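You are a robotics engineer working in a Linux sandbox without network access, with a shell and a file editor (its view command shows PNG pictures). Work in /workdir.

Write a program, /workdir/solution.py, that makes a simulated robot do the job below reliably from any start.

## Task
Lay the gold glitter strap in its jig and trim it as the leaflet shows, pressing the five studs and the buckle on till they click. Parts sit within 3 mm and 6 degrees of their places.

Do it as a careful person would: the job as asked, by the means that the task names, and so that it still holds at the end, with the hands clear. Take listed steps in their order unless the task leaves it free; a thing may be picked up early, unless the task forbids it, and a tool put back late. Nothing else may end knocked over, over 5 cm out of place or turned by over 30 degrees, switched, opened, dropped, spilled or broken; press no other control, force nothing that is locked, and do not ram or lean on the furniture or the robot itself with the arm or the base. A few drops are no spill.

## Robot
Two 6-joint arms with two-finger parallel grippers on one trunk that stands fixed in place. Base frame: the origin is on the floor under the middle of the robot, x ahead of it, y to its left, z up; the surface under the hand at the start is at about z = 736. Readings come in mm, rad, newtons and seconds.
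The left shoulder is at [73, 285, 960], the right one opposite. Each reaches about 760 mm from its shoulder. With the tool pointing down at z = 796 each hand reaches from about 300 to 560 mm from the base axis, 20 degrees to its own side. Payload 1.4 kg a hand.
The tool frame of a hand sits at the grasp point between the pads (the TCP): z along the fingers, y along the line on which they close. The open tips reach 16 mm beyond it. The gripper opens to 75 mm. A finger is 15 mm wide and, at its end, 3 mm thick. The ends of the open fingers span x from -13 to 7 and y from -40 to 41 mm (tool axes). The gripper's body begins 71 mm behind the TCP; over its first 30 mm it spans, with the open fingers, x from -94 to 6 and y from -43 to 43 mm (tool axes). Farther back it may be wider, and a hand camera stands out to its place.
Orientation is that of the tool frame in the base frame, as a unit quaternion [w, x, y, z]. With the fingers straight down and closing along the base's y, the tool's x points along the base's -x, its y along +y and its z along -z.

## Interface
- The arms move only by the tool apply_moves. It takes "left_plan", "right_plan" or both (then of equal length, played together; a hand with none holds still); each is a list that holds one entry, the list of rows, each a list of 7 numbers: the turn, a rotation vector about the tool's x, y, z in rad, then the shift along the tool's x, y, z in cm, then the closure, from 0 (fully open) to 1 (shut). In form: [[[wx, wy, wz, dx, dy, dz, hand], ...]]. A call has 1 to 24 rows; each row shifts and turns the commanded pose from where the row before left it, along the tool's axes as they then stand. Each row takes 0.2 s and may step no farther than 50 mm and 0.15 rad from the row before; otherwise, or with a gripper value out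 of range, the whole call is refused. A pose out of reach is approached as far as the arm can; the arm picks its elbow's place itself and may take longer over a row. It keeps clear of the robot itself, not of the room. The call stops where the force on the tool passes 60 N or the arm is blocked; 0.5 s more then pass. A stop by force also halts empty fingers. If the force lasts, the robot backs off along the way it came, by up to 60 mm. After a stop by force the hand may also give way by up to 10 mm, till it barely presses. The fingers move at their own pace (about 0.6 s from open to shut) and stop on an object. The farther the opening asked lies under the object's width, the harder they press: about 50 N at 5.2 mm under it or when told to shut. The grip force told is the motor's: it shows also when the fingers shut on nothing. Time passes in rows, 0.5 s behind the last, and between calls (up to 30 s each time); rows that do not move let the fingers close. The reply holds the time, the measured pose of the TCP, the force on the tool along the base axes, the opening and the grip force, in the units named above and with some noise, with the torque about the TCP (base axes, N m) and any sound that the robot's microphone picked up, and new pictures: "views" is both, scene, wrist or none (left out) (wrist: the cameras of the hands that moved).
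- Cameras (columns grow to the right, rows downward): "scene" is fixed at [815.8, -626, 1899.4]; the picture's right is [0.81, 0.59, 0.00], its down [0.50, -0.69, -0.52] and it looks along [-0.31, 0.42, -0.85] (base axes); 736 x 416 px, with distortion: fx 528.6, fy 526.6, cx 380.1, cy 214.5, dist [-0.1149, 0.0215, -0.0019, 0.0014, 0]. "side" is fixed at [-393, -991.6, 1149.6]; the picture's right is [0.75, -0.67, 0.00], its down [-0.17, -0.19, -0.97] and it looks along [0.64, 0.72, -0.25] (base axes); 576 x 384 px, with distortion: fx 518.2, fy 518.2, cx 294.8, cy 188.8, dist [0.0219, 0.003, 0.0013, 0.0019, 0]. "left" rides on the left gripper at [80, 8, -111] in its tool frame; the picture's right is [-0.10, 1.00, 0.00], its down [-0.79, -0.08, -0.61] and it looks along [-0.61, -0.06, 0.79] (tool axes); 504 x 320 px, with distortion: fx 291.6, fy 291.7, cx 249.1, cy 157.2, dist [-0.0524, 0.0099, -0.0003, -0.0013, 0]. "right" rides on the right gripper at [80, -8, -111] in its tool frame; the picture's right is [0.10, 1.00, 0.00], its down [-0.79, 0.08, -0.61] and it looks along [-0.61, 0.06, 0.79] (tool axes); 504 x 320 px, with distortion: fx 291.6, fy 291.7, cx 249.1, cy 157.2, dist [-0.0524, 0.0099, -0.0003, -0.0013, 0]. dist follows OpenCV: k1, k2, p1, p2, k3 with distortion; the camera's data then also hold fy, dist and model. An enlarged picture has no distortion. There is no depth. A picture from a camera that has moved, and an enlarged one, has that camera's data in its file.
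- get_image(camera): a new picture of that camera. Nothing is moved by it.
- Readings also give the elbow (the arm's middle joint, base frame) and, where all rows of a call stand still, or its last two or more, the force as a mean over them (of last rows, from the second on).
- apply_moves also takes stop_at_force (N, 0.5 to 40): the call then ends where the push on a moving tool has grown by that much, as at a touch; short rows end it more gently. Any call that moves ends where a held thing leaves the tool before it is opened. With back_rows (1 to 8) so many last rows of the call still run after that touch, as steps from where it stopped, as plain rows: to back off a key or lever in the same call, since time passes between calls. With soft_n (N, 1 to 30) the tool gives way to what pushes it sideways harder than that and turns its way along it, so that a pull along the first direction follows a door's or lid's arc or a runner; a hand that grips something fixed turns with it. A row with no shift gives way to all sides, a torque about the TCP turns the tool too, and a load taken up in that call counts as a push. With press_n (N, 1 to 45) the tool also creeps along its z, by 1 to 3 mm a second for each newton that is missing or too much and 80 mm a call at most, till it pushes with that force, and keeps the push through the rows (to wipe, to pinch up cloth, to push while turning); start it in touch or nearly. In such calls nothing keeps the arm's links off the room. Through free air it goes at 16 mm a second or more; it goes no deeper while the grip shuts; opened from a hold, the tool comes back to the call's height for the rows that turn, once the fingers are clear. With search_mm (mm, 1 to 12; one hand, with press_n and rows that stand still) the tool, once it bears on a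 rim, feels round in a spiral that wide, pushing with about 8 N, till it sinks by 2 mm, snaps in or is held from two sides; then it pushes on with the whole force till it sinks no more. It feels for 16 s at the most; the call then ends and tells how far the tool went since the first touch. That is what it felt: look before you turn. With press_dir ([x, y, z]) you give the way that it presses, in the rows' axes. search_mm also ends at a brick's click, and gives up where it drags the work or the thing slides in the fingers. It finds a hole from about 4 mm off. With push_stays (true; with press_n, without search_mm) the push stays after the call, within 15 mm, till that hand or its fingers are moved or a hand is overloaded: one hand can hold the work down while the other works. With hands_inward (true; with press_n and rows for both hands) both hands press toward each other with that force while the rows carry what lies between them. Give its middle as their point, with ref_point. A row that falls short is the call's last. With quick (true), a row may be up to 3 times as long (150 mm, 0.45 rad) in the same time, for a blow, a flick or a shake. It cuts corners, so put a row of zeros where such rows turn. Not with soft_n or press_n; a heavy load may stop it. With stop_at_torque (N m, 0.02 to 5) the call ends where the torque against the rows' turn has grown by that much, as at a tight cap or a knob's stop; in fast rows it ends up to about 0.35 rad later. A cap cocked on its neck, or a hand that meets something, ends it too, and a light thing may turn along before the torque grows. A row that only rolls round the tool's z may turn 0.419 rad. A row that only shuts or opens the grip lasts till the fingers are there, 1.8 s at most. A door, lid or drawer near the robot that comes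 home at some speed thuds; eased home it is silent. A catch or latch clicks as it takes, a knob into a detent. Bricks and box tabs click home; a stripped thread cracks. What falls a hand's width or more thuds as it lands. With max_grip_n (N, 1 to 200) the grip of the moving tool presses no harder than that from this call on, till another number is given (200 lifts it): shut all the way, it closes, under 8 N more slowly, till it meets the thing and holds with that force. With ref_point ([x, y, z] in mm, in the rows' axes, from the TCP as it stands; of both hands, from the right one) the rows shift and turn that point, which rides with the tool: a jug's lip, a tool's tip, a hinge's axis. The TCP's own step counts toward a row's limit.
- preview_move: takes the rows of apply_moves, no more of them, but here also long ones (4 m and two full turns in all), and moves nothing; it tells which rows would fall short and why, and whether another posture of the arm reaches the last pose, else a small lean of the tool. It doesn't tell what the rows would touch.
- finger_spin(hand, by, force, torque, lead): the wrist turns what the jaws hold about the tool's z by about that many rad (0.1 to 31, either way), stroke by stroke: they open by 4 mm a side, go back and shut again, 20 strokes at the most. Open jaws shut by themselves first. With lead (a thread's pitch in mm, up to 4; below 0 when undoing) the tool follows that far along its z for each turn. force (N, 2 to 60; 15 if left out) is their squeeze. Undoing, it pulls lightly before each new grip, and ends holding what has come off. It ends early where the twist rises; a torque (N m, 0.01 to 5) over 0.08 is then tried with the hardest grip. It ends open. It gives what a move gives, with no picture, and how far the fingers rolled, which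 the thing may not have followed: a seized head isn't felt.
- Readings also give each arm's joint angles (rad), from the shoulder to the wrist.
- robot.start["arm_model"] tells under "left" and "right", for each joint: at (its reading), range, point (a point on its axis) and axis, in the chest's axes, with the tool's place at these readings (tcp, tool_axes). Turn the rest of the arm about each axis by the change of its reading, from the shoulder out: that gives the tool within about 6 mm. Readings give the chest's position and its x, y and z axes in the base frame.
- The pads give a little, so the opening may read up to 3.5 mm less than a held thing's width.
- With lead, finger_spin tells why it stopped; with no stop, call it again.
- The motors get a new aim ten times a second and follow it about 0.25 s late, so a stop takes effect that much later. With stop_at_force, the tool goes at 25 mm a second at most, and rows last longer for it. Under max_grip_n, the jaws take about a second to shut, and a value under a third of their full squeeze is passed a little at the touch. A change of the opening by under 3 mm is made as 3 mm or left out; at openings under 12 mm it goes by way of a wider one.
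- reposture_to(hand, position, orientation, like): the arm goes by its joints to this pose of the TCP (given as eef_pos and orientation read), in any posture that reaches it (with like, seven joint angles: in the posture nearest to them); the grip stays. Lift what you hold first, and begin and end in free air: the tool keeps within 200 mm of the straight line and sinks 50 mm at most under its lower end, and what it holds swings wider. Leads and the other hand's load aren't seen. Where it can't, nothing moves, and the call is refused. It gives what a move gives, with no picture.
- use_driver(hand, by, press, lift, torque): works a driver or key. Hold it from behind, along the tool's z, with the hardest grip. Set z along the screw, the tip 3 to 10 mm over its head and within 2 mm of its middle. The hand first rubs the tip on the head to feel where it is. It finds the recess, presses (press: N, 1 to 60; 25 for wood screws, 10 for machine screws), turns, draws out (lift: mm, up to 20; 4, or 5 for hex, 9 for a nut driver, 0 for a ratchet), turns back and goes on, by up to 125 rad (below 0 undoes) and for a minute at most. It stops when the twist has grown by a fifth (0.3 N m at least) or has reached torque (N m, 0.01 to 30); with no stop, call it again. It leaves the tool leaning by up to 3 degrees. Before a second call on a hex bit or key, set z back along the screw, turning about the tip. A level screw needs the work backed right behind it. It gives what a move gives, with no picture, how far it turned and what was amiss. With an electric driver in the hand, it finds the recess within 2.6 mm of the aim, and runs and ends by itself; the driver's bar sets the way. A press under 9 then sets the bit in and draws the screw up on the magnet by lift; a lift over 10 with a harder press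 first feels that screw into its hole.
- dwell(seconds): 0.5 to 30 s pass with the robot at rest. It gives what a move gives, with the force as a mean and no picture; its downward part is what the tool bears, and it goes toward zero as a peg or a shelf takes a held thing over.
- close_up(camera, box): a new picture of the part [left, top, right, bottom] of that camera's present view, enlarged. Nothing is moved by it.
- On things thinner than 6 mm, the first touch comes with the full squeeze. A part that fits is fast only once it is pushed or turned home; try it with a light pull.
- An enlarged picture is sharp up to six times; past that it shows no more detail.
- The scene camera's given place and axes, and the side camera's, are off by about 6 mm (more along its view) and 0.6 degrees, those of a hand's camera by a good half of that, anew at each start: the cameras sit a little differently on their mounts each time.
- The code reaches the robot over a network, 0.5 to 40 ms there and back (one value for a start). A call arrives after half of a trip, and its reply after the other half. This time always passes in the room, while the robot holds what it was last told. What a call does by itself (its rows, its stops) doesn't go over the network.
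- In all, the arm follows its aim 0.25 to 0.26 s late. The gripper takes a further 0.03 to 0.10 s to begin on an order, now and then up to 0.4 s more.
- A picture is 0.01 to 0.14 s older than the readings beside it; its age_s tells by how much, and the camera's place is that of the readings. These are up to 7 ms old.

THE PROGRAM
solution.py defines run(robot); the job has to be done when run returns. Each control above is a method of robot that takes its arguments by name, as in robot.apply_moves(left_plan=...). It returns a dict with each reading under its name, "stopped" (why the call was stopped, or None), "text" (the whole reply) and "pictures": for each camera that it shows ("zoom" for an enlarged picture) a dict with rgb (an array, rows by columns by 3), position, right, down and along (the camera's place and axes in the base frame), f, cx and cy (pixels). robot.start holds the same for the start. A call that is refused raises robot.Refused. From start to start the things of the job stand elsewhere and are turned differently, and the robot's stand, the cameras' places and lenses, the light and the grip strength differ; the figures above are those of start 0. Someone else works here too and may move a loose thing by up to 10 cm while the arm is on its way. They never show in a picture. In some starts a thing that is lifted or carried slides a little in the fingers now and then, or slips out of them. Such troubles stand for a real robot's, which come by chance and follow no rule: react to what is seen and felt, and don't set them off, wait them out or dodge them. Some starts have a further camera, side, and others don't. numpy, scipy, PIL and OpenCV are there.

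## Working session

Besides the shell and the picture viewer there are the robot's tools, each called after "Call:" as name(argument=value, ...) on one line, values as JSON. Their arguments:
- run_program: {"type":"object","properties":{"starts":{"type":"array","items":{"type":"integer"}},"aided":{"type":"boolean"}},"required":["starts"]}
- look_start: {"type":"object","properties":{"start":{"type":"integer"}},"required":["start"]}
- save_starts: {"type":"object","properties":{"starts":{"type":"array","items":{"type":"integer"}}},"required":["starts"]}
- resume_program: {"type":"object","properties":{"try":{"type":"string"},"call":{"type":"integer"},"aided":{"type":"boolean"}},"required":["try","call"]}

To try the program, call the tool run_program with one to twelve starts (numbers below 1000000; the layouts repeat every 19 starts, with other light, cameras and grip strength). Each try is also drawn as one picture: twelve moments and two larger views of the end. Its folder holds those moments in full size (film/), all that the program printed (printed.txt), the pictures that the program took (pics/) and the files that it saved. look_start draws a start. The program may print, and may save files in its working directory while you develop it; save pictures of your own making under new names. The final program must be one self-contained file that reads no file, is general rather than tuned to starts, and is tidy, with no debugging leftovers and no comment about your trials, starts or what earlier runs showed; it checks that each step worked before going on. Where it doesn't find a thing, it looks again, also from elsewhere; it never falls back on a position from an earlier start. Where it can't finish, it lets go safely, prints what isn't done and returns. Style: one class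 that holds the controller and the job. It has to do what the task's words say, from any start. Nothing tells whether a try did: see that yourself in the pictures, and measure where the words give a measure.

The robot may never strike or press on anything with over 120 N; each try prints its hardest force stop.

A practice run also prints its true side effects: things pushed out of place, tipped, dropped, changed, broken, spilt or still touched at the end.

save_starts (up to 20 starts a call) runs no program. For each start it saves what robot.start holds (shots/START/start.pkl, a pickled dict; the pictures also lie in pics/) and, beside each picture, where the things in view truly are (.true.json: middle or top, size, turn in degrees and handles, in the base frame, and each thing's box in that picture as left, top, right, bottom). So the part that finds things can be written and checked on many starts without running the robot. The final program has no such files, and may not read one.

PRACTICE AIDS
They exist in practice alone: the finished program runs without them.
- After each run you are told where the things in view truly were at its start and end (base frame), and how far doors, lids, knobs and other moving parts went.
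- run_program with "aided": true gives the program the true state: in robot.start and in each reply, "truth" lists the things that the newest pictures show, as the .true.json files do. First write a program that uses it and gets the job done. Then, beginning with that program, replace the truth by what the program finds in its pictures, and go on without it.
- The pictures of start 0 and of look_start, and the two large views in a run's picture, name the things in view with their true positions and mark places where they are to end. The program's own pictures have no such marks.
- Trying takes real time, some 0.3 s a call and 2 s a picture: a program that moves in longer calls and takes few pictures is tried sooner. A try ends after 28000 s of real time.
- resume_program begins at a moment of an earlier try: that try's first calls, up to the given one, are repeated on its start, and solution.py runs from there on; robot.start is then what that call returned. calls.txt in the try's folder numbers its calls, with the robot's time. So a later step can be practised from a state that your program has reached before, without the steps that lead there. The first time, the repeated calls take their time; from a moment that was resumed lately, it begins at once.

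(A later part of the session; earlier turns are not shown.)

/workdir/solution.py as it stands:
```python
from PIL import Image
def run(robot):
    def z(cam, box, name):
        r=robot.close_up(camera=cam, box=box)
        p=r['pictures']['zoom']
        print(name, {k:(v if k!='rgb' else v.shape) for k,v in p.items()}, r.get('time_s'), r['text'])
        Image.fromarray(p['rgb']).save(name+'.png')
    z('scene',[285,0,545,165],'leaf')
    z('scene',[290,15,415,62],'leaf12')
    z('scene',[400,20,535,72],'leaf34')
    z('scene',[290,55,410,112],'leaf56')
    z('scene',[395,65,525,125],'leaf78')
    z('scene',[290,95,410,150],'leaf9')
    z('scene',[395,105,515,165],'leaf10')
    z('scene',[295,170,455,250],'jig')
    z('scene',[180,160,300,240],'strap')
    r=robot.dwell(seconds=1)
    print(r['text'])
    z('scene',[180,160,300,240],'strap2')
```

Call:
run_program(starts=[3], aided=true)

```text
start 3: the program ran to its end; ended at 3 s after 11 calls; force stops 0; side effects: none; picture: runs/002_start3/film.png
truly, at the start (base frame, mm): glitter strap middle [460.0, 139.0, 769.0], turned 65.0 degrees; large petal ring middle [389.0, -112.0, 748.0], turned -125.0 degrees; small petal ring middle [561.0, -252.0, 748.0], turned -132.0 degrees; yellow bead stud middle [331.0, -64.0, 751.0], turned -168.0 degrees; teal jewel stud middle [543.0, -143.0, 751.0], turned -68.0 degrees; teal jewel stud middle [369.0, -471.0, 751.0], turned -167.0 degrees; red jewel stud middle [514.0, -482.0, 751.0], turned -16.0 degrees; red jewel stud middle [486.0, -444.0, 751.0], turned 34.0 degrees; trim buckle middle [536.0, -368.0, 748.0], turned -62.0 degrees
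truly, at the end (base frame, mm): glitter strap middle [460.0, 139.0, 769.0], turned 65.0 degrees; large petal ring middle [389.0, -112.0, 748.0], turned -125.0 degrees; small petal ring middle [561.0, -252.0, 748.0], turned -132.0 degrees; yellow bead stud middle [331.0, -64.0, 751.0], turned -168.0 degrees; teal jewel stud middle [543.0, -143.0, 751.0], turned -68.0 degrees; teal jewel stud middle [369.0, -471.0, 751.0], turned -167.0 degrees; red jewel stud middle [514.0, -482.0, 751.0], turned -16.0 degrees; red jewel stud middle [486.0, -444.0, 751.0], turned 34.0 degrees; trim buckle middle [536.0, -368.0, 748.0], turned -62.0 degrees
.9659]), 'f': 2941.6, 'cx': -83.0, 'cy': 882.1, 'age_s': 0.11, 'rgb': (416, 736, 3)} None 5.56 times; it has an f, cx and cy of its own
leaf9 {'position': array([ 210.4, -162. , 1803.2]), 'right': array([ 0.0075, -1.    ,  0.    ]), 'down': array([-0.9659, -0.0072, -0.2589]), 'along': array([ 0.2589,  0.0019, -0.9659]), 'f': 3216.0, 'cx': 553.6, 'cy': 773.1, 'age_s': 0.116, 'rgb': (416, 736, 3)} None 6.08 times; it has an f, cx and cy of its own
leaf10 {'position': array([ 210.4, -162. , 1803.2]), 'right': array([ 0.0075, -1.    ,  0.    ]), 'down': array([-0.9659, -0.0072, -0.2589]), 'along': array([ 0.2589,  0.0019, -0.9659]), 'f': 3204.1, 'cx': -90.4, 'cy': 695.2, 'age_s': 0.099, 'rgb': (416, 736, 3)} None 6.06 times; it has an f, cx and cy of its own
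jig {'position': array([ 210.4, -162. , 1803.2]), 'right': array([ 0.0075, -1.    ,  0.    ]), 'down': array([-0.9659, -0.0072, -0.2589]), 'along': array([ 0.2589,  0.0019, -0.9659]), 'f': 2422.4, 'cx': 391.7, 'cy': 228.4, 'age_s': 0.125, 'rgb': (416, 736, 3)} None 4.58 times; it has an f, cx and cy of its own
strap {'position': array([ 210.4, -162. , 1803.2]), 'right': array([ 0.0075, -1.    ,  0.    ]), 'down': array([-0.9659, -0.0072, -0.2589]), 'along': array([ 0.2589,  0.0019, -0.9659]), 'f': 2688.5, 'cx': 1091.1, 'cy': 282.8, 'age_s': 0.128, 'rgb': (416, 736, 3)} None 5.09 times; it has an f, cx and cy of its own
time_s: 2.9
left_eef_pos: [271.6, -13.0, 968.8]
left_orientation: [0.0, 0.003, 1.0, -0.004]
left_ft_force: [-0.4, 0.0, 0.3]
left_mean force: [-0.03, 0.09, -0.13]
left_wrist_torque: [0.0, 0.01, -0.01]
left_finger_gap: 75.0
left_grasp_force: 0.2
left_joint angles: [0.885, 0.522, 0.0, 1.208, 1.407, 1.567, 0.88]
left_elbow: [156.0, 183.0, 1189.1]
right_eef_pos: [185.4, -526.3, 1005.7]
right_orientation: [-0.002, 0.004, 1.0, -0.005]
right_ft_force: [-0.1, -0.4, -1.0]
right_mean force: [0.1, 0.17, 0.1]
right_wrist_torque: [-0.01, 0.01, -0.03]
right_finger_gap: 75.0
right_grasp_force: 0.0
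right_joint angles: [-0.923, 0.038, 0.0, 1.686, 1.412, 1.58, -0.916]
right_elbow: [78.1, -324.0, 1223.8]
chest position: [0.0, 0.1, 959.9]
chest axes: [[1.0, 0.0, 0.0], [0.0, 1.0, 0.0], [0.0, 0.0, 1.0]]
strap2 {'position': array([ 210.4, -162. , 1803.2]), 'right': array([ 0.0075, -1.    ,  0.    ]), 'down': array([-0.9659, -0.0072, -0.2589]), 'along': array([ 0.2589,  0.0019, -0.9659]), 'f': 2688.5, 'cx': 1091.1, 'cy': 282.8, 'age_s': 0.103, 'rgb': (416, 736, 3)} None 5.09 times; it has an f, cx and cy of its own
```

```bash
cd /workdir; ls -R runs | head -60; cd runs/002_start3; cat calls.txt; python3 -c "
from PIL import Image
import numpy as np
L=lambda n: np.array(Image.open(n+'.png').convert('RGB'))
Image.fromarray(np.vstack([np.hstack([L('leaf12'),L('leaf34')]),np.hstack([L('leaf56'),L('leaf78')]),np.hstack([L('leaf9'),L('leaf10')])])).save('/workdir/dev/leaf.png')
Image.fromarray(np.vstack([np.hstack([L('leaf'),L('jig')]),np.hstack([L('strap'),L('strap2')])])).save('/workdir/dev/leafb.png')
"
```

```text
runs:
002_start3

runs/002_start3:
calls.txt
film
film.png
jig.png
leaf.png
leaf10.png
leaf12.png
leaf34.png
leaf56.png
leaf78.png
leaf9.png
pics
printed.txt
solution.py
strap.png
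strap2.png

runs/002_start3/film:
00_0s.png
01_0s.png
02_0s.png
03_0s.png
04_0s.png
05_0s.png
06_3s.png
07_3s.png
08_3s.png
09_3s.png
10_3s.png
11_3s.png

runs/002_start3/pics:
000_left.json
000_left.png
000_right.json
000_right.png
000_scene.json
000_scene.png
000_side.json
000_side.png
001_zoom.json
001_zoom.png
002_zoom.json
002_zoom.png
003_zoom.json
003_zoom.png
004_zoom.json
004_zoom.png
005_zoom.json
005_zoom.png
006_zoom.json
006_zoom.png
007_zoom.json
007_zoom.png
008_zoom.json
008_zoom.png
1 0.0 s close_up
2 0.2 s close_up
3 0.3 s close_up
4 0.5 s close_up
5 0.7 s close_up
6 0.8 s close_up
7 0.9 s close_up
8 1.1 s close_up
9 1.3 s close_up
10 2.9 s dwell
11 3.0 s close_up
```

View /workdir/dev/leaf.png

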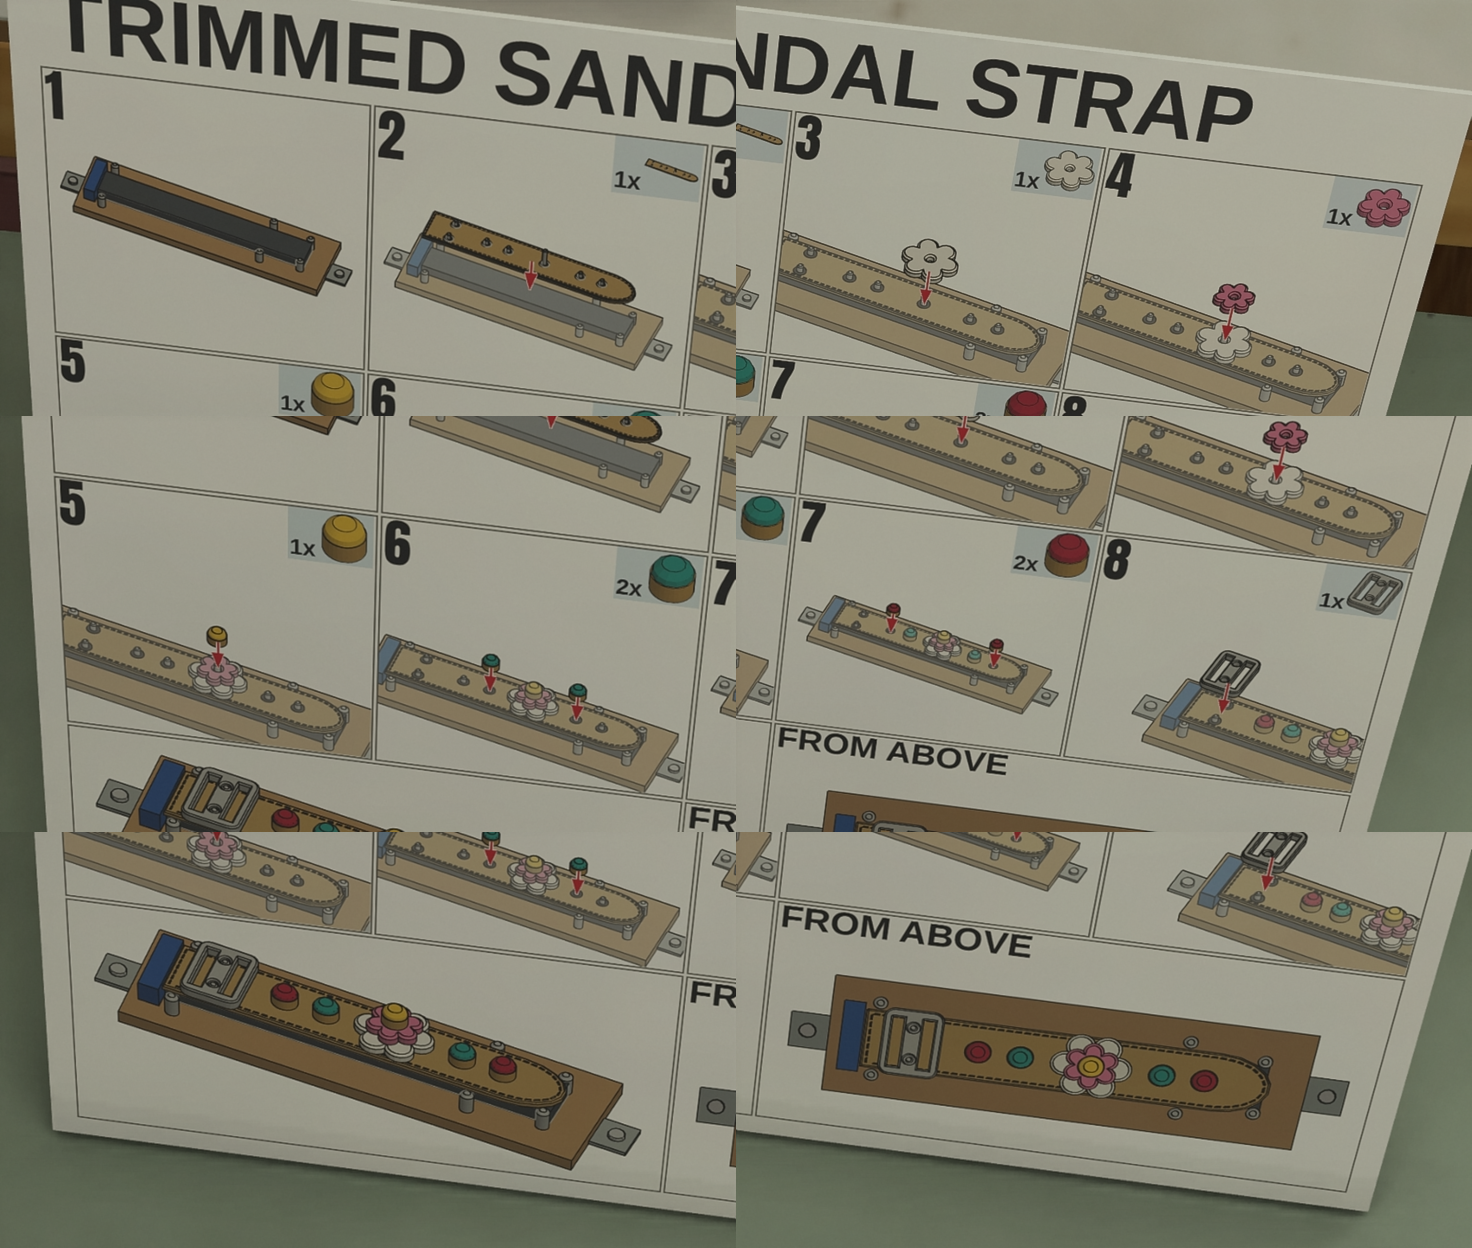

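View /workdir/dev/leafb.png

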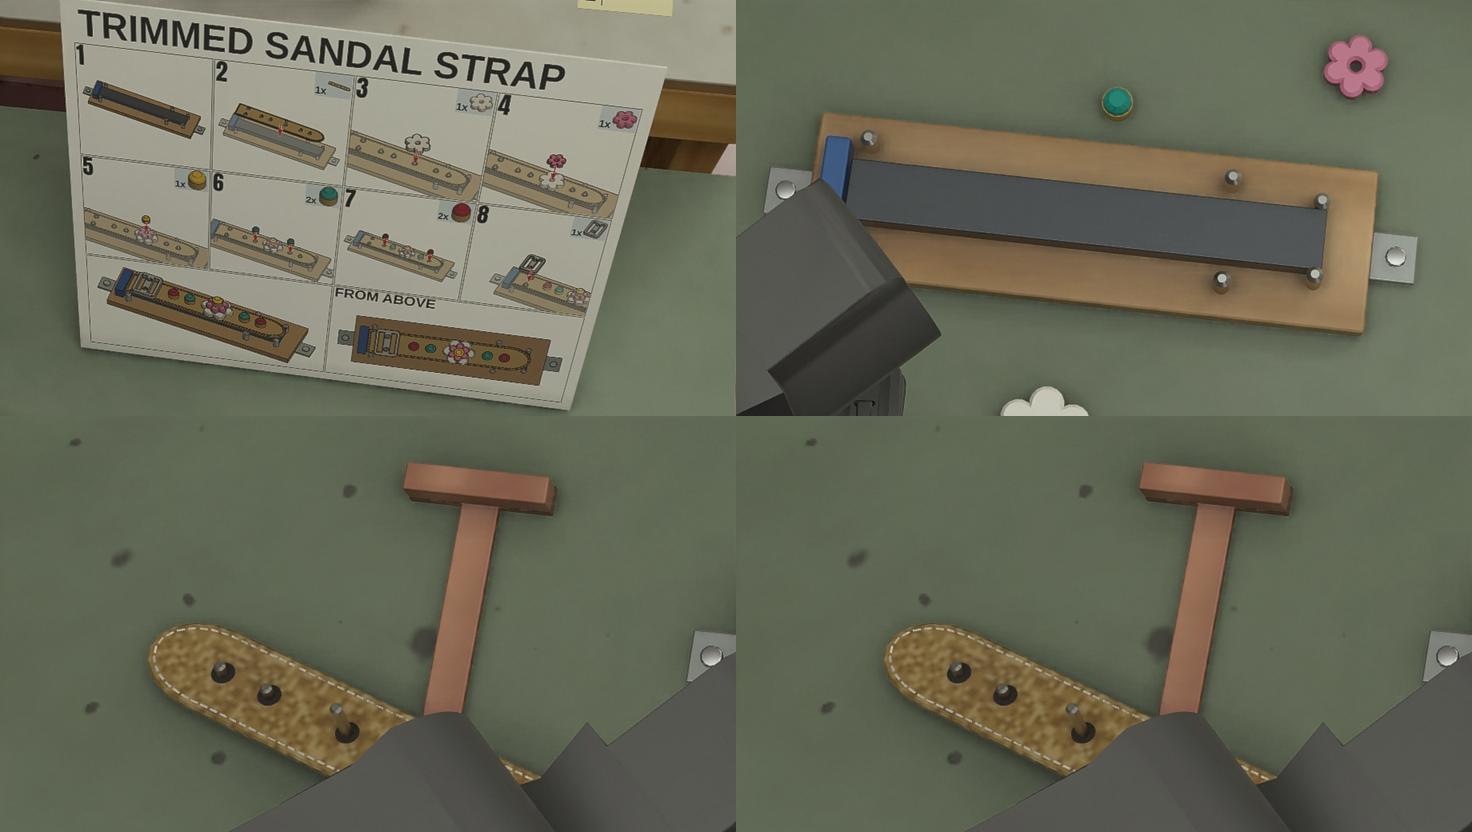

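Call:
save_starts(starts=[19,20,21,22,23,24,25,26,27,28,29,30,31,32,33,34,35,36,37,38])

```text
shots/19: start.pkl, pics/000_scene.true.json, pics/000_right.true.json, pics/000_left.true.json, pics/000_side.true.json
shots/20: start.pkl, pics/000_scene.true.json, pics/000_right.true.json, pics/000_left.true.json, pics/000_side.true.json
shots/21: start.pkl, pics/000_scene.true.json, pics/000_right.true.json, pics/000_left.true.json, pics/000_side.true.json
shots/22: start.pkl, pics/000_scene.true.json, pics/000_right.true.json, pics/000_left.true.json, pics/000_side.true.json
shots/23: start.pkl, pics/000_scene.true.json, pics/000_right.true.json, pics/000_left.true.json, pics/000_side.true.json
shots/24: start.pkl, pics/000_scene.true.json, pics/000_right.true.json, pics/000_left.true.json, pics/000_side.true.json
shots/25: start.pkl, pics/000_scene.true.json, pics/000_right.true.json, pics/000_left.true.json, pics/000_side.true.json
shots/26: start.pkl, pics/000_scene.true.json, pics/000_right.true.json, pics/000_left.true.json, pics/000_side.true.json
shots/27: start.pkl, pics/000_scene.true.json, pics/000_right.true.json, pics/000_left.true.json, pics/000_side.true.json
shots/28: start.pkl, pics/000_scene.true.json, pics/000_right.true.json, pics/000_left.true.json, pics/000_side.true.json
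shots/29: start.pkl, pics/000_scene.true.json, pics/000_right.true.json, pics/000_left.true.json, pics/000_side.true.json
shots/30: start.pkl, pics/000_scene.true.json, pics/000_right.true.json, pics/000_left.true.json, pics/000_side.true.json
shots/31: start.pkl, pics/000_scene.true.json, pics/000_right.true.json, pics/000_left.true.json, pics/000_side.true.json
shots/32: start.pkl, pics/000_scene.true.json, pics/000_right.true.json, pics/000_left.true.json, pics/000_side.true.json
shots/33: start.pkl, pics/000_scene.true.json, pics/000_right.true.json, pics/000_left.true.json, pics/000_side.true.json
shots/34: start.pkl, pics/000_scene.true.json, pics/000_right.true.json, pics/000_left.true.json, pics/000_side.true.json
shots/35: start.pkl, pics/000_scene.true.json, pics/000_right.true.json, pics/000_left.true.json, pics/000_side.true.json
shots/36: start.pkl, pics/000_scene.true.json, pics/000_right.true.json, pics/000_left.true.json, pics/000_side.true.json
shots/37: start.pkl, pics/000_scene.true.json, pics/000_right.true.json, pics/000_left.true.json, pics/000_side.true.json
shots/38: start.pkl, pics/000_scene.true.json, pics/000_right.true.json, pics/000_left.true.json, pics/000_side.true.json
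```

```bash
cd /workdir; cat > dev/truth.py <<'E'
import json,glob,pickle,sys
def truth(s):
    T=[]
    for f in sorted(glob.glob(f'/workdir/shots/{s}/pics/*.true.json')):
        for t in json.load(open(f))['things']:
            if not any(u['name']==t['name'] and u['centre']==t['centre'] for u in T): T.append(t)
    return T
if __name__=='__main__':
  for l in range(19):
    for s in (l,l+19):
        T=truth(s)
        d=pickle.load(open(f'shots/{s}/start.pkl','rb'))
        g=lambda n:[t for t in T if t['name'].startswith(n)][0]
        I=lambda v:[int(x) for x in v]
        print(s,len(d['pictures']),I(g('glit')['centre']),g('glit')['yaw'],I(g('glit')['size']),g('glit')['tilt'],I(g('glit')['foot_top_z']),'|',I(g('large')['centre']),I(g('large')['size']),I(g('large')['foot_top_z']),I(g('small')['size']),I(g('trim')['size']),I(g('yellow')['size']),[t['tilt'] for t in T if t['tilt']])
  print([t for t in truth(2) if t['name'].startswith('strap')])
E
python3 dev/truth.py; df -h . | tail -1
```

```text
0 4 [456, 164, 766] -51.0 [243, 42, 29] 0 [751, 781] | [585, -230, 740] [49, 45, 8] [735, 744] [34, 31, 8] [36, 49, 8] [16, 16, 14] []
19 4 [456, 163, 766] -51.0 [243, 42, 29] 0 [751, 781] | [585, -230, 740] [49, 45, 8] [735, 744] [34, 31, 8] [36, 49, 8] [16, 16, 14] []
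1 4 [439, 233, 768] 64.0 [236, 41, 28] 6 [748, 788] | [599, 191, 752] [47, 43, 8] [748, 756] [33, 30, 8] [35, 47, 8] [15, 15, 13] [6]
20 4 [440, 232, 768] 64.0 [236, 41, 28] 6 [748, 787] | [599, 191, 752] [47, 43, 8] [748, 756] [33, 30, 8] [35, 47, 8] [15, 15, 13] [6]
2 4 [412, 291, 768] 168.0 [226, 39, 27] 32 [746, 790] | [398, 100, 750] [45, 41, 8] [746, 754] [32, 29, 8] [34, 45, 8] [15, 15, 13] [32]
21 4 [412, 291, 768] 168.0 [226, 39, 27] 32 [746, 790] | [398, 100, 750] [45, 41, 8] [746, 754] [32, 29, 8] [34, 45, 8] [15, 15, 13] [32]
3 4 [460, 139, 769] 65.0 [217, 38, 26] 14 [743, 795] | [389, -112, 748] [43, 40, 8] [744, 752] [30, 28, 8] [32, 43, 8] [14, 14, 12] [14]
22 4 [460, 139, 769] 65.0 [217, 38, 26] 14 [743, 795] | [389, -112, 748] [43, 40, 8] [744, 752] [30, 28, 8] [32, 43, 8] [14, 14, 12] [14]
4 4 [438, 354, 756] -145.0 [237, 41, 28] 0 [741, 770] | [304, -239, 746] [47, 43, 8] [741, 750] [33, 30, 8] [35, 47, 8] [15, 15, 13] []
23 4 [434, 359, 756] -146.0 [237, 41, 28] 0 [741, 770] | [304, -239, 746] [47, 43, 8] [741, 750] [33, 30, 8] [35, 47, 8] [15, 15, 13] []
5 4 [349, -102, 760] 82.0 [236, 41, 28] 14 [742, 779] | [399, -233, 746] [47, 43, 8] [742, 750] [33, 30, 8] [35, 47, 8] [15, 15, 13] [14]
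24 4 [346, -101, 760] 81.0 [236, 41, 28] 13 [742, 778] | [399, -233, 746] [47, 43, 8] [742, 750] [33, 30, 8] [35, 47, 8] [15, 15, 13] [13]
6 4 [568, 204, 753] 71.0 [230, 40, 28] 1 [737, 769] | [581, -10, 741] [46, 42, 8] [737, 745] [32, 29, 8] [34, 46, 8] [15, 15, 13] [1]
25 4 [570, 206, 753] 69.0 [230, 40, 28] 1 [737, 769] | [581, -10, 741] [46, 42, 8] [737, 745] [32, 29, 8] [34, 46, 8] [15, 15, 13] [1]
7 4 [452, 229, 752] -15.0 [218, 38, 26] 0 [739, 765] | [538, -11, 743] [44, 40, 8] [739, 747] [30, 28, 8] [32, 44, 8] [14, 14, 12] []
26 4 [456, 232, 761] -18.0 [218, 38, 26] 14 [738, 784] | [538, -11, 743] [44, 40, 8] [739, 747] [30, 28, 8] [32, 44, 8] [14, 14, 12] [14]
8 4 [390, 173, 768] -60.0 [227, 40, 27] 3 [749, 787] | [229, -218, 752] [46, 42, 8] [748, 756] [32, 29, 8] [34, 46, 8] [15, 15, 13] [3]
27 4 [391, 173, 768] -60.0 [227, 40, 27] 3 [749, 787] | [229, -218, 752] [46, 42, 8] [748, 756] [32, 29, 8] [34, 46, 8] [15, 15, 13] [3]
9 4 [356, 206, 757] 91.0 [224, 39, 27] 4 [739, 775] | [397, -76, 744] [45, 41, 8] [740, 748] [31, 29, 8] [33, 45, 8] [15, 15, 13] [4]
28 4 [356, 206, 757] 91.0 [224, 39, 27] 4 [739, 775] | [397, -76, 744] [45, 41, 8] [740, 748] [31, 29, 8] [33, 45, 8] [15, 15, 13] [4]
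10 4 [322, 225, 768] -142.0 [236, 41, 28] 3 [749, 788] | [278, -56, 747] [47, 43, 8] [743, 751] [33, 30, 8] [35, 47, 8] [15, 15, 13] [3]
29 4 [322, 225, 768] -142.0 [236, 41, 28] 3 [749, 788] | [278, -56, 747] [47, 43, 8] [743, 751] [33, 30, 8] [35, 47, 8] [15, 15, 13] [3]
11 4 [270, 237, 770] 136.0 [230, 40, 28] 8 [742, 798] | [455, 119, 748] [46, 42, 8] [744, 752] [32, 29, 8] [34, 46, 8] [15, 15, 13] [8]
30 4 [270, 237, 770] 136.0 [230, 40, 28] 8 [742, 798] | [455, 119, 748] [46, 42, 8] [744, 752] [32, 29, 8] [34, 46, 8] [15, 15, 13] [8]
12 4 [423, -14, 744] -67.0 [217, 38, 26] 0 [731, 757] | [577, 30, 734] [44, 40, 8] [731, 738] [30, 28, 8] [32, 44, 8] [14, 14, 12] []
31 4 [423, -14, 744] -67.0 [217, 38, 26] 0 [731, 757] | [577, 30, 734] [44, 40, 8] [731, 738] [30, 28, 8] [32, 44, 8] [14, 14, 12] []
13 4 [443, 235, 771] -175.0 [213, 37, 26] 8 [743, 800] | [341, -155, 747] [43, 39, 7] [743, 751] [30, 27, 7] [32, 43, 7] [14, 14, 12] [8]
32 4 [443, 235, 771] -175.0 [213, 37, 26] 8 [743, 800] | [341, -155, 747] [43, 39, 7] [743, 751] [30, 27, 7] [32, 43, 7] [14, 14, 12] [8]
14 4 [501, 341, 743] 29.0 [213, 37, 26] 0 [730, 756] | [356, -321, 734] [43, 39, 7] [730, 737] [30, 27, 7] [32, 43, 7] [14, 14, 12] []
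33 4 [501, 340, 743] 29.0 [213, 37, 26] 0 [730, 756] | [356, -321, 734] [43, 39, 7] [730, 737] [30, 27, 7] [32, 43, 7] [14, 14, 12] []
15 4 [311, 81, 760] -41.0 [248, 43, 30] 34 [735, 784] | [545, -160, 740] [50, 45, 9] [735, 744] [35, 32, 9] [37, 50, 9] [16, 16, 14] [34]
34 4 [311, 82, 760] -42.0 [248, 43, 30] 34 [735, 784] | [545, -160, 740] [50, 45, 9] [735, 744] [35, 32, 9] [37, 50, 9] [16, 16, 14] [34]
16 4 [543, 146, 767] 99.0 [213, 37, 25] 0 [754, 779] | [475, -358, 742] [43, 39, 7] [738, 745] [30, 27, 7] [31, 43, 7] [14, 14, 12] []
35 4 [543, 146, 767] 99.0 [213, 37, 25] 0 [754, 779] | [475, -358, 742] [43, 39, 7] [738, 745] [30, 27, 7] [31, 43, 7] [14, 14, 12] []
17 4 [461, 294, 762] -172.0 [231, 40, 28] 22 [735, 789] | [494, -121, 740] [46, 42, 8] [736, 744] [32, 29, 8] [34, 46, 8] [15, 15, 13] [22]
36 4 [461, 294, 762] -172.0 [231, 40, 28] 22 [735, 789] | [494, -121, 740] [46, 42, 8] [736, 744] [32, 29, 8] [34, 46, 8] [15, 15, 13] [22]
18 4 [292, 285, 747] -49.0 [226, 39, 27] 2 [730, 764] | [479, -38, 734] [45, 41, 8] [730, 738] [32, 29, 8] [34, 45, 8] [15, 15, 13] [2]
37 4 [291, 285, 747] -49.0 [226, 39, 27] 2 [730, 764] | [479, -37, 734] [45, 41, 8] [730, 738] [32, 29, 8] [34, 45, 8] [15, 15, 13] [2]
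[{'name': 'strap leaflet', 'centre': [710.0, 194.0, 873.0], 'size': [402.0, 184.0, 254.0], 'yaw': -92.0, 'tilt': 0, 'foot_top_z': [746.0, 1000.0], 'box': [208, 185, 480, 327]}]
/dev/vda        252G  1.5G   80G   2% /
```

```bash
cd /workdir
cat > dev/kin.py <<'E'
import numpy as np
from scipy.spatial.transform import Rotation as Rot
def rv(v): return Rot.from_rotvec(v).as_matrix()
def quat(q): return Rot.from_quat([q[1],q[2],q[3],q[0]]).as_matrix()
J=[0,1,3,4,5,6]
class Kin:
    def __init__(s,m,chest):
        s.at=np.array(m['at'])[J]; s.rng=np.array(m['range'])[J]
        s.pt=np.array(m['point'])[J]+chest; s.ax=np.array(m['axis'])[J]; s.ax/=np.linalg.norm(s.ax,axis=1)[:,None]
        s.p=np.array(m['tcp'])+chest; s.R=np.array(m['tool_axes']).T
    def fk(s,q,full=False):
        R=np.eye(3);t=np.zeros(3);P=[];A=[]
        for i in range(6):
            P.append(R@s.pt[i]+t);A.append(R@s.ax[i])
            r=rv(s.ax[i]*(q[i]-s.at[i]))
            t=t+R@(s.pt[i]-r@s.pt[i]);R=R@r
        if full: return R@s.p+t,R@s.R,np.array(P),np.array(A)
        return R@s.p+t,R@s.R
    def ik(s,p,R,q):
        q=np.array(q,float)
        for _ in range(60):
            a,B,P,A=s.fk(q,True)
            e=np.r_[p-a,200*Rot.from_matrix(R@B.T).as_rotvec()]
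            if np.linalg.norm(e)<0.02: return q,0
            Jm=np.vstack([np.cross(A,a-P).T,200*A.T])
            d=np.linalg.solve(Jm.T@Jm+25*np.eye(6),Jm.T@e)
            q=np.clip(q+d/max(1,np.abs(d).max()/0.4),s.rng[:,0],s.rng[:,1])
        return q,np.linalg.norm(e)
E
cat > dev/t1.py <<'E'
import pickle,sys; sys.path.insert(0,'dev')
from kin import *
np.set_printoptions(precision=3,suppress=True,linewidth=160)
for s in (0,3):
  d=pickle.load(open(f'shots/{s}/start.pkl','rb'))
  for h in ('left','right'):
    k=Kin(d['arm_model'][h],np.array([0,0,960.]))
    p,R,P,A=k.fk([0,0,np.pi/2,np.pi/2,np.pi/2,0],True)
    print(h,p,R.T.tolist() if 0 else R.T.ravel()); print(np.hstack([P,A]))
    print(k.fk(k.at)[1]-quat(d[h+'_orientation']))
E
python3 dev/t1.py
```

```text
left [ 280.983  299.978 1043.717] [-1. -0.  0. -0.  1. -0. -0. -0. -1.]
[[  60.     300.     919.1      0.       0.      -1.   ]
 [  79.981  300.003  960.      -0.       1.       0.   ]
 [  80.039  299.931 1224.002   -0.       1.       0.   ]
 [ 324.996  299.977 1284.014   -0.       1.       0.   ]
 [ 364.47   300.04  1209.968    1.       0.      -0.   ]
 [ 325.     300.071 1174.712    0.       0.       1.   ]]
[[-0.     0.001 -0.001]
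 [ 0.001  0.    -0.001]
 [ 0.001 -0.001 -0.   ]]
right [ 280.978 -300.025 1043.687] [-1.  0. -0.  0.  1. -0.  0. -0. -1.]
[[  60.    -300.     919.1      0.       0.       1.   ]
 [  80.042 -299.934  960.      -0.       1.       0.   ]
 [  79.992 -299.956 1224.002   -0.       1.      -0.   ]
 [ 325.022 -300.015 1284.024   -0.       1.      -0.   ]
 [ 364.527 -299.946 1210.038   -1.      -0.      -0.   ]
 [ 324.979 -299.944 1174.723    0.      -0.      -1.   ]]
[[ 0.     0.    -0.001]
 [ 0.     0.     0.001]
 [ 0.001  0.001 -0.   ]]
left [ 280.984  300.074 1043.671] [-1.  0. -0.  0.  1.  0.  0.  0. -1.]
[[  60.     300.     919.1      0.       0.      -1.   ]
 [  80.038  300.007  960.      -0.       1.       0.   ]
 [  79.997  299.97  1223.986   -0.       1.       0.   ]
 [ 324.99   300.006 1283.964   -0.       1.       0.   ]
 [ 364.552  300.006 1209.963    1.       0.       0.   ]
 [ 325.013  300.057 1174.663   -0.      -0.       1.   ]]
[[-0.    -0.001  0.   ]
 [-0.001  0.     0.002]
 [-0.     0.002 -0.   ]]
right [ 281.027 -300.005 1043.687] [-1. -0. -0. -0.  1.  0.  0. -0. -1.]
[[  60.    -300.     919.1      0.       0.       1.   ]
 [  79.98  -299.94   960.       0.       1.       0.   ]
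 [  80.033 -299.961 1223.995    0.       1.       0.   ]
 [ 324.984 -300.009 1283.955    0.       1.      -0.   ]
 [ 364.501 -300.03  1210.005   -1.       0.      -0.   ]
 [ 325.056 -300.005 1174.651    0.      -0.      -1.   ]]
[[-0.    -0.002  0.   ]
 [-0.002 -0.    -0.001]
 [-0.    -0.001  0.   ]]
```

```bash
cd /workdir; cat > dev/cam.py <<'E'
import numpy as np, cv2
class Cam:
    def __init__(s,p):
        s.rgb=p.get('rgb'); s.p=np.array(p['position'],float)
        R=np.array([p['right'],p['down'],p['along']],float).T
        u,_,v=np.linalg.svd(R); s.R=u@v
        s.K=np.array([[p['f'],0,p['cx']],[0,p.get('fy',p['f']),p['cy']],[0,0,1.]])
        s.d=np.array(p.get('dist',np.zeros(5)),float)
    def norm(s,uv):
        return cv2.undistortPointsIter(np.array(uv,float).reshape(-1,1,2),s.K,s.d,None,None,(3,30,1e-9)).reshape(-1,2)
    def rays(s,uv):
        n=s.norm(uv); return np.c_[n,np.ones(len(n))]@s.R.T
    def on(s,uv,z):
        r=s.rays(uv); return s.p+r*((z-s.p[2])/r[:,2])[:,None]
    def px(s,P):
        c=(np.array(P,float).reshape(-1,3)-s.p)@s.R
        return cv2.projectPoints(c,np.zeros(3),np.zeros(3),s.K,s.d)[0].reshape(-1,2)
E
cat > dev/t2.py <<'E'
import pickle,sys; sys.path.insert(0,'dev')
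from cam import *; from truth import truth
from PIL import Image
ims=[]
for s in range(19):
    d=pickle.load(open(f'shots/{s}/start.pkl','rb'))
    c=Cam(d['pictures']['scene']); z=[t for t in truth(s) if t['name'].startswith('large')][0]['foot_top_z'][0]
    X,Y=np.meshgrid(np.arange(800,150,-3.),np.arange(550,-600,-3.),indexing='ij')
    uv=c.px(np.c_[X.ravel(),Y.ravel(),np.full(X.size,z+10)]).reshape(*X.shape,2).astype(np.float32)
    im=cv2.remap(c.rgb,uv[...,0],uv[...,1],1)
    for y in (300,-300):
        cv2.circle(im,(int((550-y)/3),int((800-60)/3)),int(485/3),(255,0,0),1)
    cv2.putText(im,str(s),(5,25),0,1,(255,255,0),2)
    ims.append(im)
ims.append(ims[0]*0)
Image.fromarray(np.vstack([np.hstack(ims[i:i+4]) for i in range(0,20,4)])).save('dev/a.png')
E
python3 dev/t2.py
```

```text
(no output)
```

View /workdir/dev/a.png

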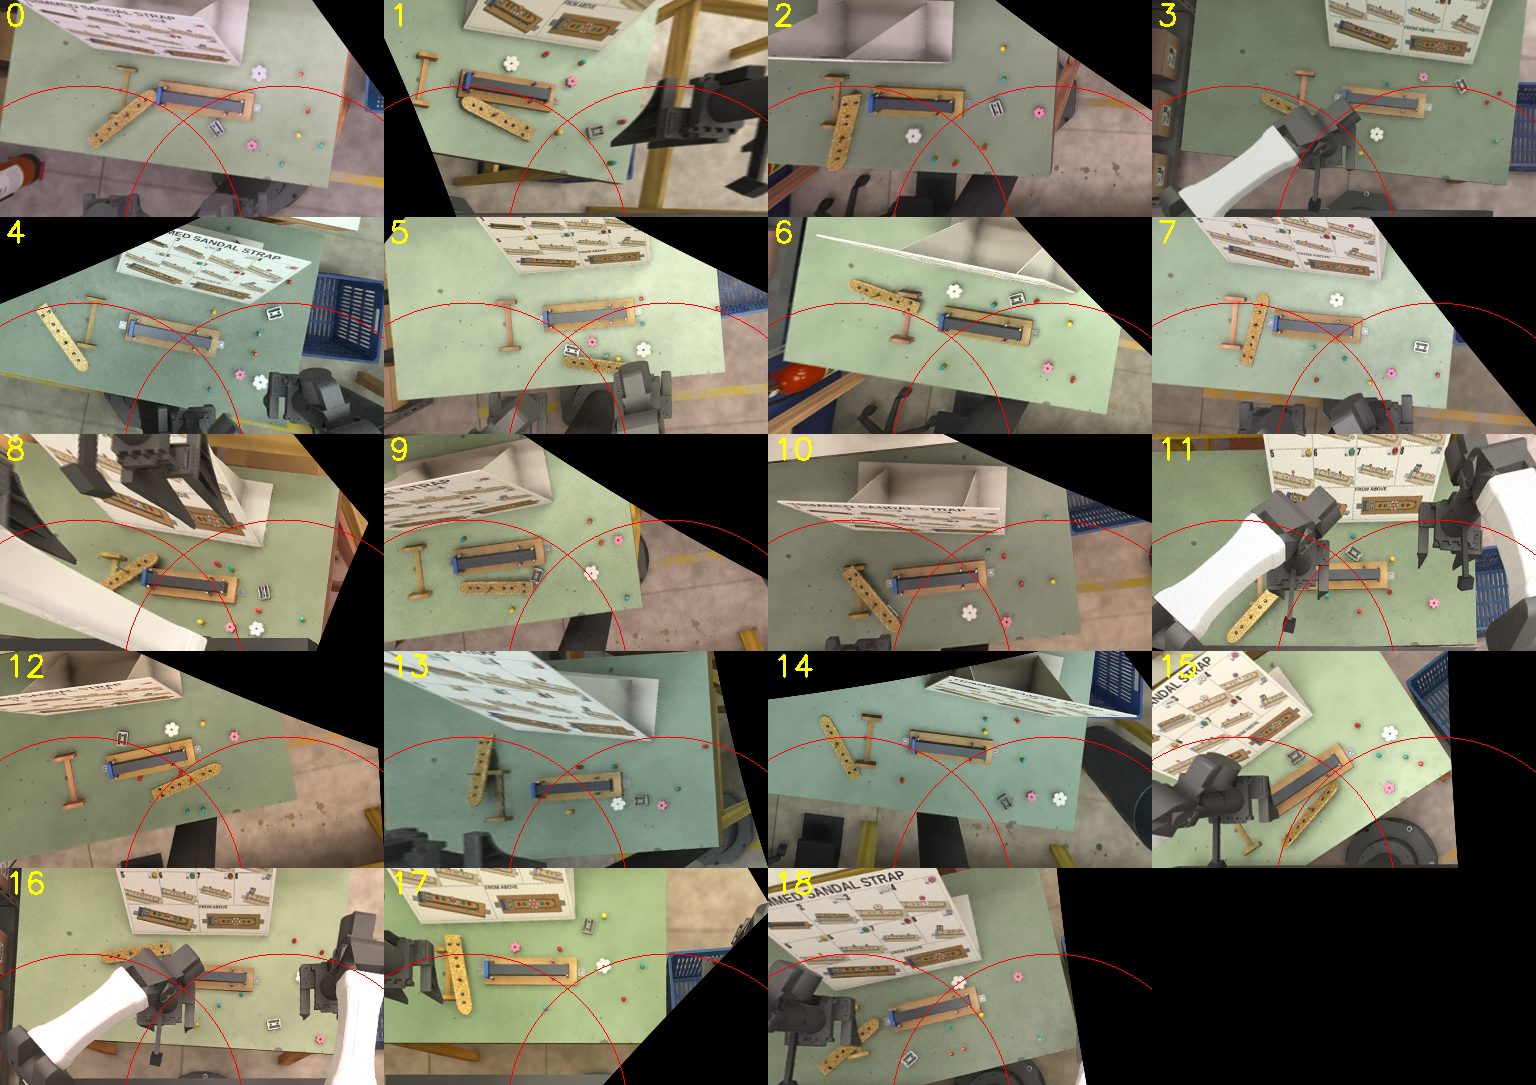

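```bash
cd /workdir; cat > dev/base1.py <<'E'
import pickle,time
np.set_printoptions(precision=2,suppress=True,linewidth=160)
DOWN=np.diag([-1.,1,-1])
def orient(yaw,tilt=0,roll=0):
    return rv([0,0,np.radians(yaw)])@rv([0,-np.radians(tilt),0])@rv([0,0,np.radians(roll)])@DOWN
class X:
    def __init__(s,robot):
        s.r=robot; s.last=robot.start; s.log=[]
        s.cmd={h:(np.array(s.last[h+'_eef_pos']),quat(s.last[h+'_orientation'])) for h in ('left','right')}
        s.g={'left':0,'right':0}
        s.keep('start',robot.start)
    def keep(s,tag,r):
        s.log.append((tag,r,{h:s.cmd[h] for h in s.cmd},{k:v for k,v in s.last.items() if k!='pictures'}))
    def pose(s,h): return np.array(s.last[h+'_eef_pos']),quat(s.last[h+'_orientation'])
    def rows(s,h,p,R,step=25,still=0):
        p0,R0=s.cmd[h]; w=Rot.from_matrix(R0.T@R).as_rotvec()
        n=int(max(1,np.ceil(np.linalg.norm(p-p0)/step),np.ceil(np.linalg.norm(w)/0.14)))
        out=[]
        for i in range(n):
            Ri=R0@rv(w*i/n); out.append([*(w/n),*(Ri.T@(p-p0)/n/10),s.g[h]])
        return [[float(v) for v in r] for r in out]+[[0,0,0,0,0,0,s.g[h]]]*still
    def go(s,h,p,R,step=25,still=0,tag='go',**kw):
        p=np.array(p,float)
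        rows=s.rows(h,p,R,step,still)
        for i in range(0,len(rows),24):
            s.last=s.r.apply_moves(**{h+'_plan':[rows[i:i+24]]},**kw)
        s.cmd[h]=(p,R); s.keep(tag,s.last); s.show(h,tag)
    def show(s,h,tag):
        a,B=s.pose(h); p,R=s.cmd[h]
        print(tag,h,s.last['time_s'],'cmd',p,'err',a-p,np.degrees(Rot.from_matrix(B@R.T).as_rotvec()),'F',s.last[h+'_ft_force'],'q',s.last[h+'_joint angles'],s.last['stopped'])
    def zoom(s,cam,box,tag=''):
        r=s.r.close_up(camera=cam,box=[int(b) for b in box]); s.keep('zoom '+cam+' '+tag,r); return r
    def pic(s,cam):
        r=s.r.get_image(camera=cam); s.keep('pic '+cam,r); return r
    def save(s): pickle.dump(s.log,open('log.pkl','wb'))
E
cat > dev/e1.py <<'E'
def run(robot):
    x=X(robot)
    import os; print(os.getcwd(), os.listdir('.'), os.cpu_count(), [a for a in dir(robot) if not a.startswith('_')])
    try:
        h='right'
        for p,o in [([430,-130,900],(10,0)),([450,-100,830],(25,0)),([450,-100,830],(25,0,40)),([450,-100,830],(25,0,-50)),([450,-100,830],(25,25,0)),([400,-160,850],(25,-15,0)),([520,-160,810],(15,20,0)),([380,-330,830],(0,0,0)),([380,-330,880],(0,0,90)),([300,-400,900],(0,0,0))]:
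            x.go(h,p,orient(*o))
            r=x.pic(h); 
            x.zoom(h,[0,0,504,320])
        print(r['text'],r.keys())
        for i in range(8):
            x.go(h,[300+i+1,-400,900],orient(0))
        for i in range(8):
            x.go(h,[308,-400+i+1,900],orient(0))
        for i in range(8):
            x.go(h,[308,-392,900+i+1],orient(0))
        for i in range(8):
            x.go(h,[308,-392-2*i-2,908],orient(0))
        x.last=robot.dwell(seconds=3); x.show(h,'dwell')
        h='left'
        for p,o in [([430,130,900],(-10,0)),([450,0,830],(-35,10)),([450,0,830],(-35,10,40)),([450,0,830],(-35,10,-50)),([450,0,830],(-35,30,0)),([540,200,830],(-10,15,0)),([540,200,830],(-10,15,80)),([540,200,830],(-10,15,-100)),([350,20,800],(-45,0,0))]:
            x.go(h,p,orient(*o))
            x.pic(h)
            x.zoom(h,[0,0,504,320])
        print(robot.preview_move(left_plan=[[[0,0,0,-30,0,0,0]]]))
    finally: x.save()
E
cat dev/kin.py dev/cam.py dev/base1.py dev/e1.py > solution.py
```

```text
(no output)
```

Call:
run_program(starts=[6], aided=true)

```text
start 6: the program ran to its end; ended at 74 s after 91 calls; force stops 0; side effects: none; picture: runs/004_start6/film.png
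truly, at the start (base frame, mm): glitter strap middle [568.0, 204.0, 753.0], turned 71.0 degrees; large petal ring middle [581.0, -10.0, 741.0], turned -144.0 degrees; small petal ring middle [349.0, -292.0, 741.0], turned -11.0 degrees; yellow bead stud middle [482.0, -359.0, 743.0], turned -4.0 degrees; teal jewel stud middle [540.0, -129.0, 743.0], turned -122.0 degrees; teal jewel stud middle [353.0, 25.0, 743.0], turned -81.0 degrees; red jewel stud middle [313.0, -367.0, 743.0], turned -27.0 degrees; red jewel stud middle [550.0, -258.0, 743.0], turned -102.0 degrees; trim buckle middle [556.0, -199.0, 741.0], turned -165.0 degrees; strap leaflet middle [708.0, -194.0, 869.0], turned -101.0 degrees
truly, at the end (base frame, mm): glitter strap middle [568.0, 204.0, 753.0], turned 71.0 degrees; large petal ring middle [581.0, -10.0, 741.0], turned -144.0 degrees; small petal ring middle [349.0, -292.0, 741.0], turned -11.0 degrees; yellow bead stud middle [482.0, -359.0, 743.0], turned -4.0 degrees; teal jewel stud middle [540.0, -129.0, 743.0], turned -122.0 degrees; teal jewel stud middle [353.0, 25.0, 743.0], turned -81.0 degrees; red jewel stud middle [313.0, -367.0, 743.0], turned -27.0 degrees; red jewel stud middle [550.0, -258.0, 743.0], turned -102.0 degrees; trim buckle middle [556.0, -199.0, 741.0], turned -165.0 degrees; strap leaflet middle [708.0, -194.0, 869.0], turned -101.0 degrees
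0.665, 0.674, 0.0, 1.59, 0.365, 1.592, 0.038] None
go left 63.1 cmd [540. 200. 830.] err [ 1.7 -4.   4.6] [ 0.03 -0.71 -0.41] F [-7.5, 2.1, 0.3] q [0.213, 0.876, 0.0, 1.138, 0.853, 1.581, 0.03] None
go left 65.7 cmd [540. 200. 830.] err [-0.4 -0.8 -5.6] [ 0.36  0.81 -0.41] F [4.7, -0.4, -1.4] q [0.117, 0.771, 0.0, 1.403, 0.721, 1.559, 1.33] None
go left 71.0 cmd [540. 200. 830.] err [-1.5  1.6 -5.1] [0.15 0.6  0.3 ] F [6.0, -1.7, -0.8] q [0.304, 0.724, 0.0, 1.503, 0.668, 1.604, -1.614] None
go left 73.9 cmd [350.  20. 800.] err [0.3 1.8 2.4] [ 0.04 -0.51 -0.18] F [-3.3, 2.7, -0.2] q [0.77, 0.815, 0.0, 1.393, 0.927, 1.578, -0.019] None
{'stopped': None, 'text': "left hand would fall short: row 1 (row 1: the arm can't take that pose from this posture; short by 216.0 mm and 0.0 rad; no clear posture reaches the last pose from here)", 'left hand would fall short': "row 1 (row 1: the arm can't take that pose from this posture; short by 216.0 mm and 0.0 rad; no clear posture reaches the last pose from here)", 'truth': [{'name': 'glitter strap', 'centre': [568.0, 204.0, 753.0], 'size': [230.0, 40.0, 28.0], 'yaw': 71.0, 'tilt': 1, 'foot_top_z': [737.0, 769.0]}, {'name': 'large petal ring', 'centre': [581.0, -10.0, 741.0], 'size': [46.0, 42.0, 8.0], 'yaw': -144.0, 'tilt': 0, 'foot_top_z': [737.0, 745.0]}, {'name': 'small petal ring', 'centre': [349.0, -292.0, 741.0], 'size': [32.0, 29.0, 8.0], 'yaw': -11.0, 'tilt': 0, 'foot_top_z': [737.0, 745.0]}, {'name': 'yellow bead stud', 'centre': [482.0, -359.0, 743.0], 'size': [15.0, 15.0, 13.0], 'yaw': -4.0, 'tilt': 0, 'foot_top_z': [737.0, 750.0]}, {'name': 'teal jewel stud', 'centre': [540.0, -129.0, 743.0], 'size': [15.0, 15.0, 13.0], 'yaw': -122.0, 'tilt': 0, 'foot_top_z': [737.0, 750.0]}, {'name': 'teal jewel stud', 'centre': [353.0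, 25.0, 743.0], 'size': [15.0, 15.0, 13.0], 'yaw': -81.0, 'tilt': 0, 'foot_top_z': [737.0, 750.0]}, {'name': 'red jewel stud', 'centre': [313.0, -367.0, 743.0], 'size': [15.0, 15.0, 13.0], 'yaw': -27.0, 'tilt': 0, 'foot_top_z': [737.0, 750.0]}, {'name': 'red jewel stud', 'centre': [550.0, -258.0, 743.0], 'size': [15.0, 15.0, 13.0], 'yaw': -102.0, 'tilt': 0, 'foot_top_z': [737.0, 750.0]}, {'name': 'trim buckle', 'centre': [556.0, -199.0, 741.0], 'size': [34.0, 46.0, 8.0], 'yaw': -165.0, 'tilt': 0, 'foot_top_z': [737.0, 745.0]}, {'name': 'strap leaflet', 'centre': [708.0, -194.0, 869.0], 'size': [418.0, 192.0, 264.0], 'yaw': -101.0, 'tilt': 0, 'foot_top_z': [737.0, 1001.0]}], 'pictures': {}}
```

```bash
cd /workdir; cat runs/003_start6/printed.txt | cut -c1-220; ls -la runs/003_start6
```

```text
cat: runs/003_start6/printed.txt: No such file or directory
ls: cannot access 'runs/003_start6': No such file or directory
```

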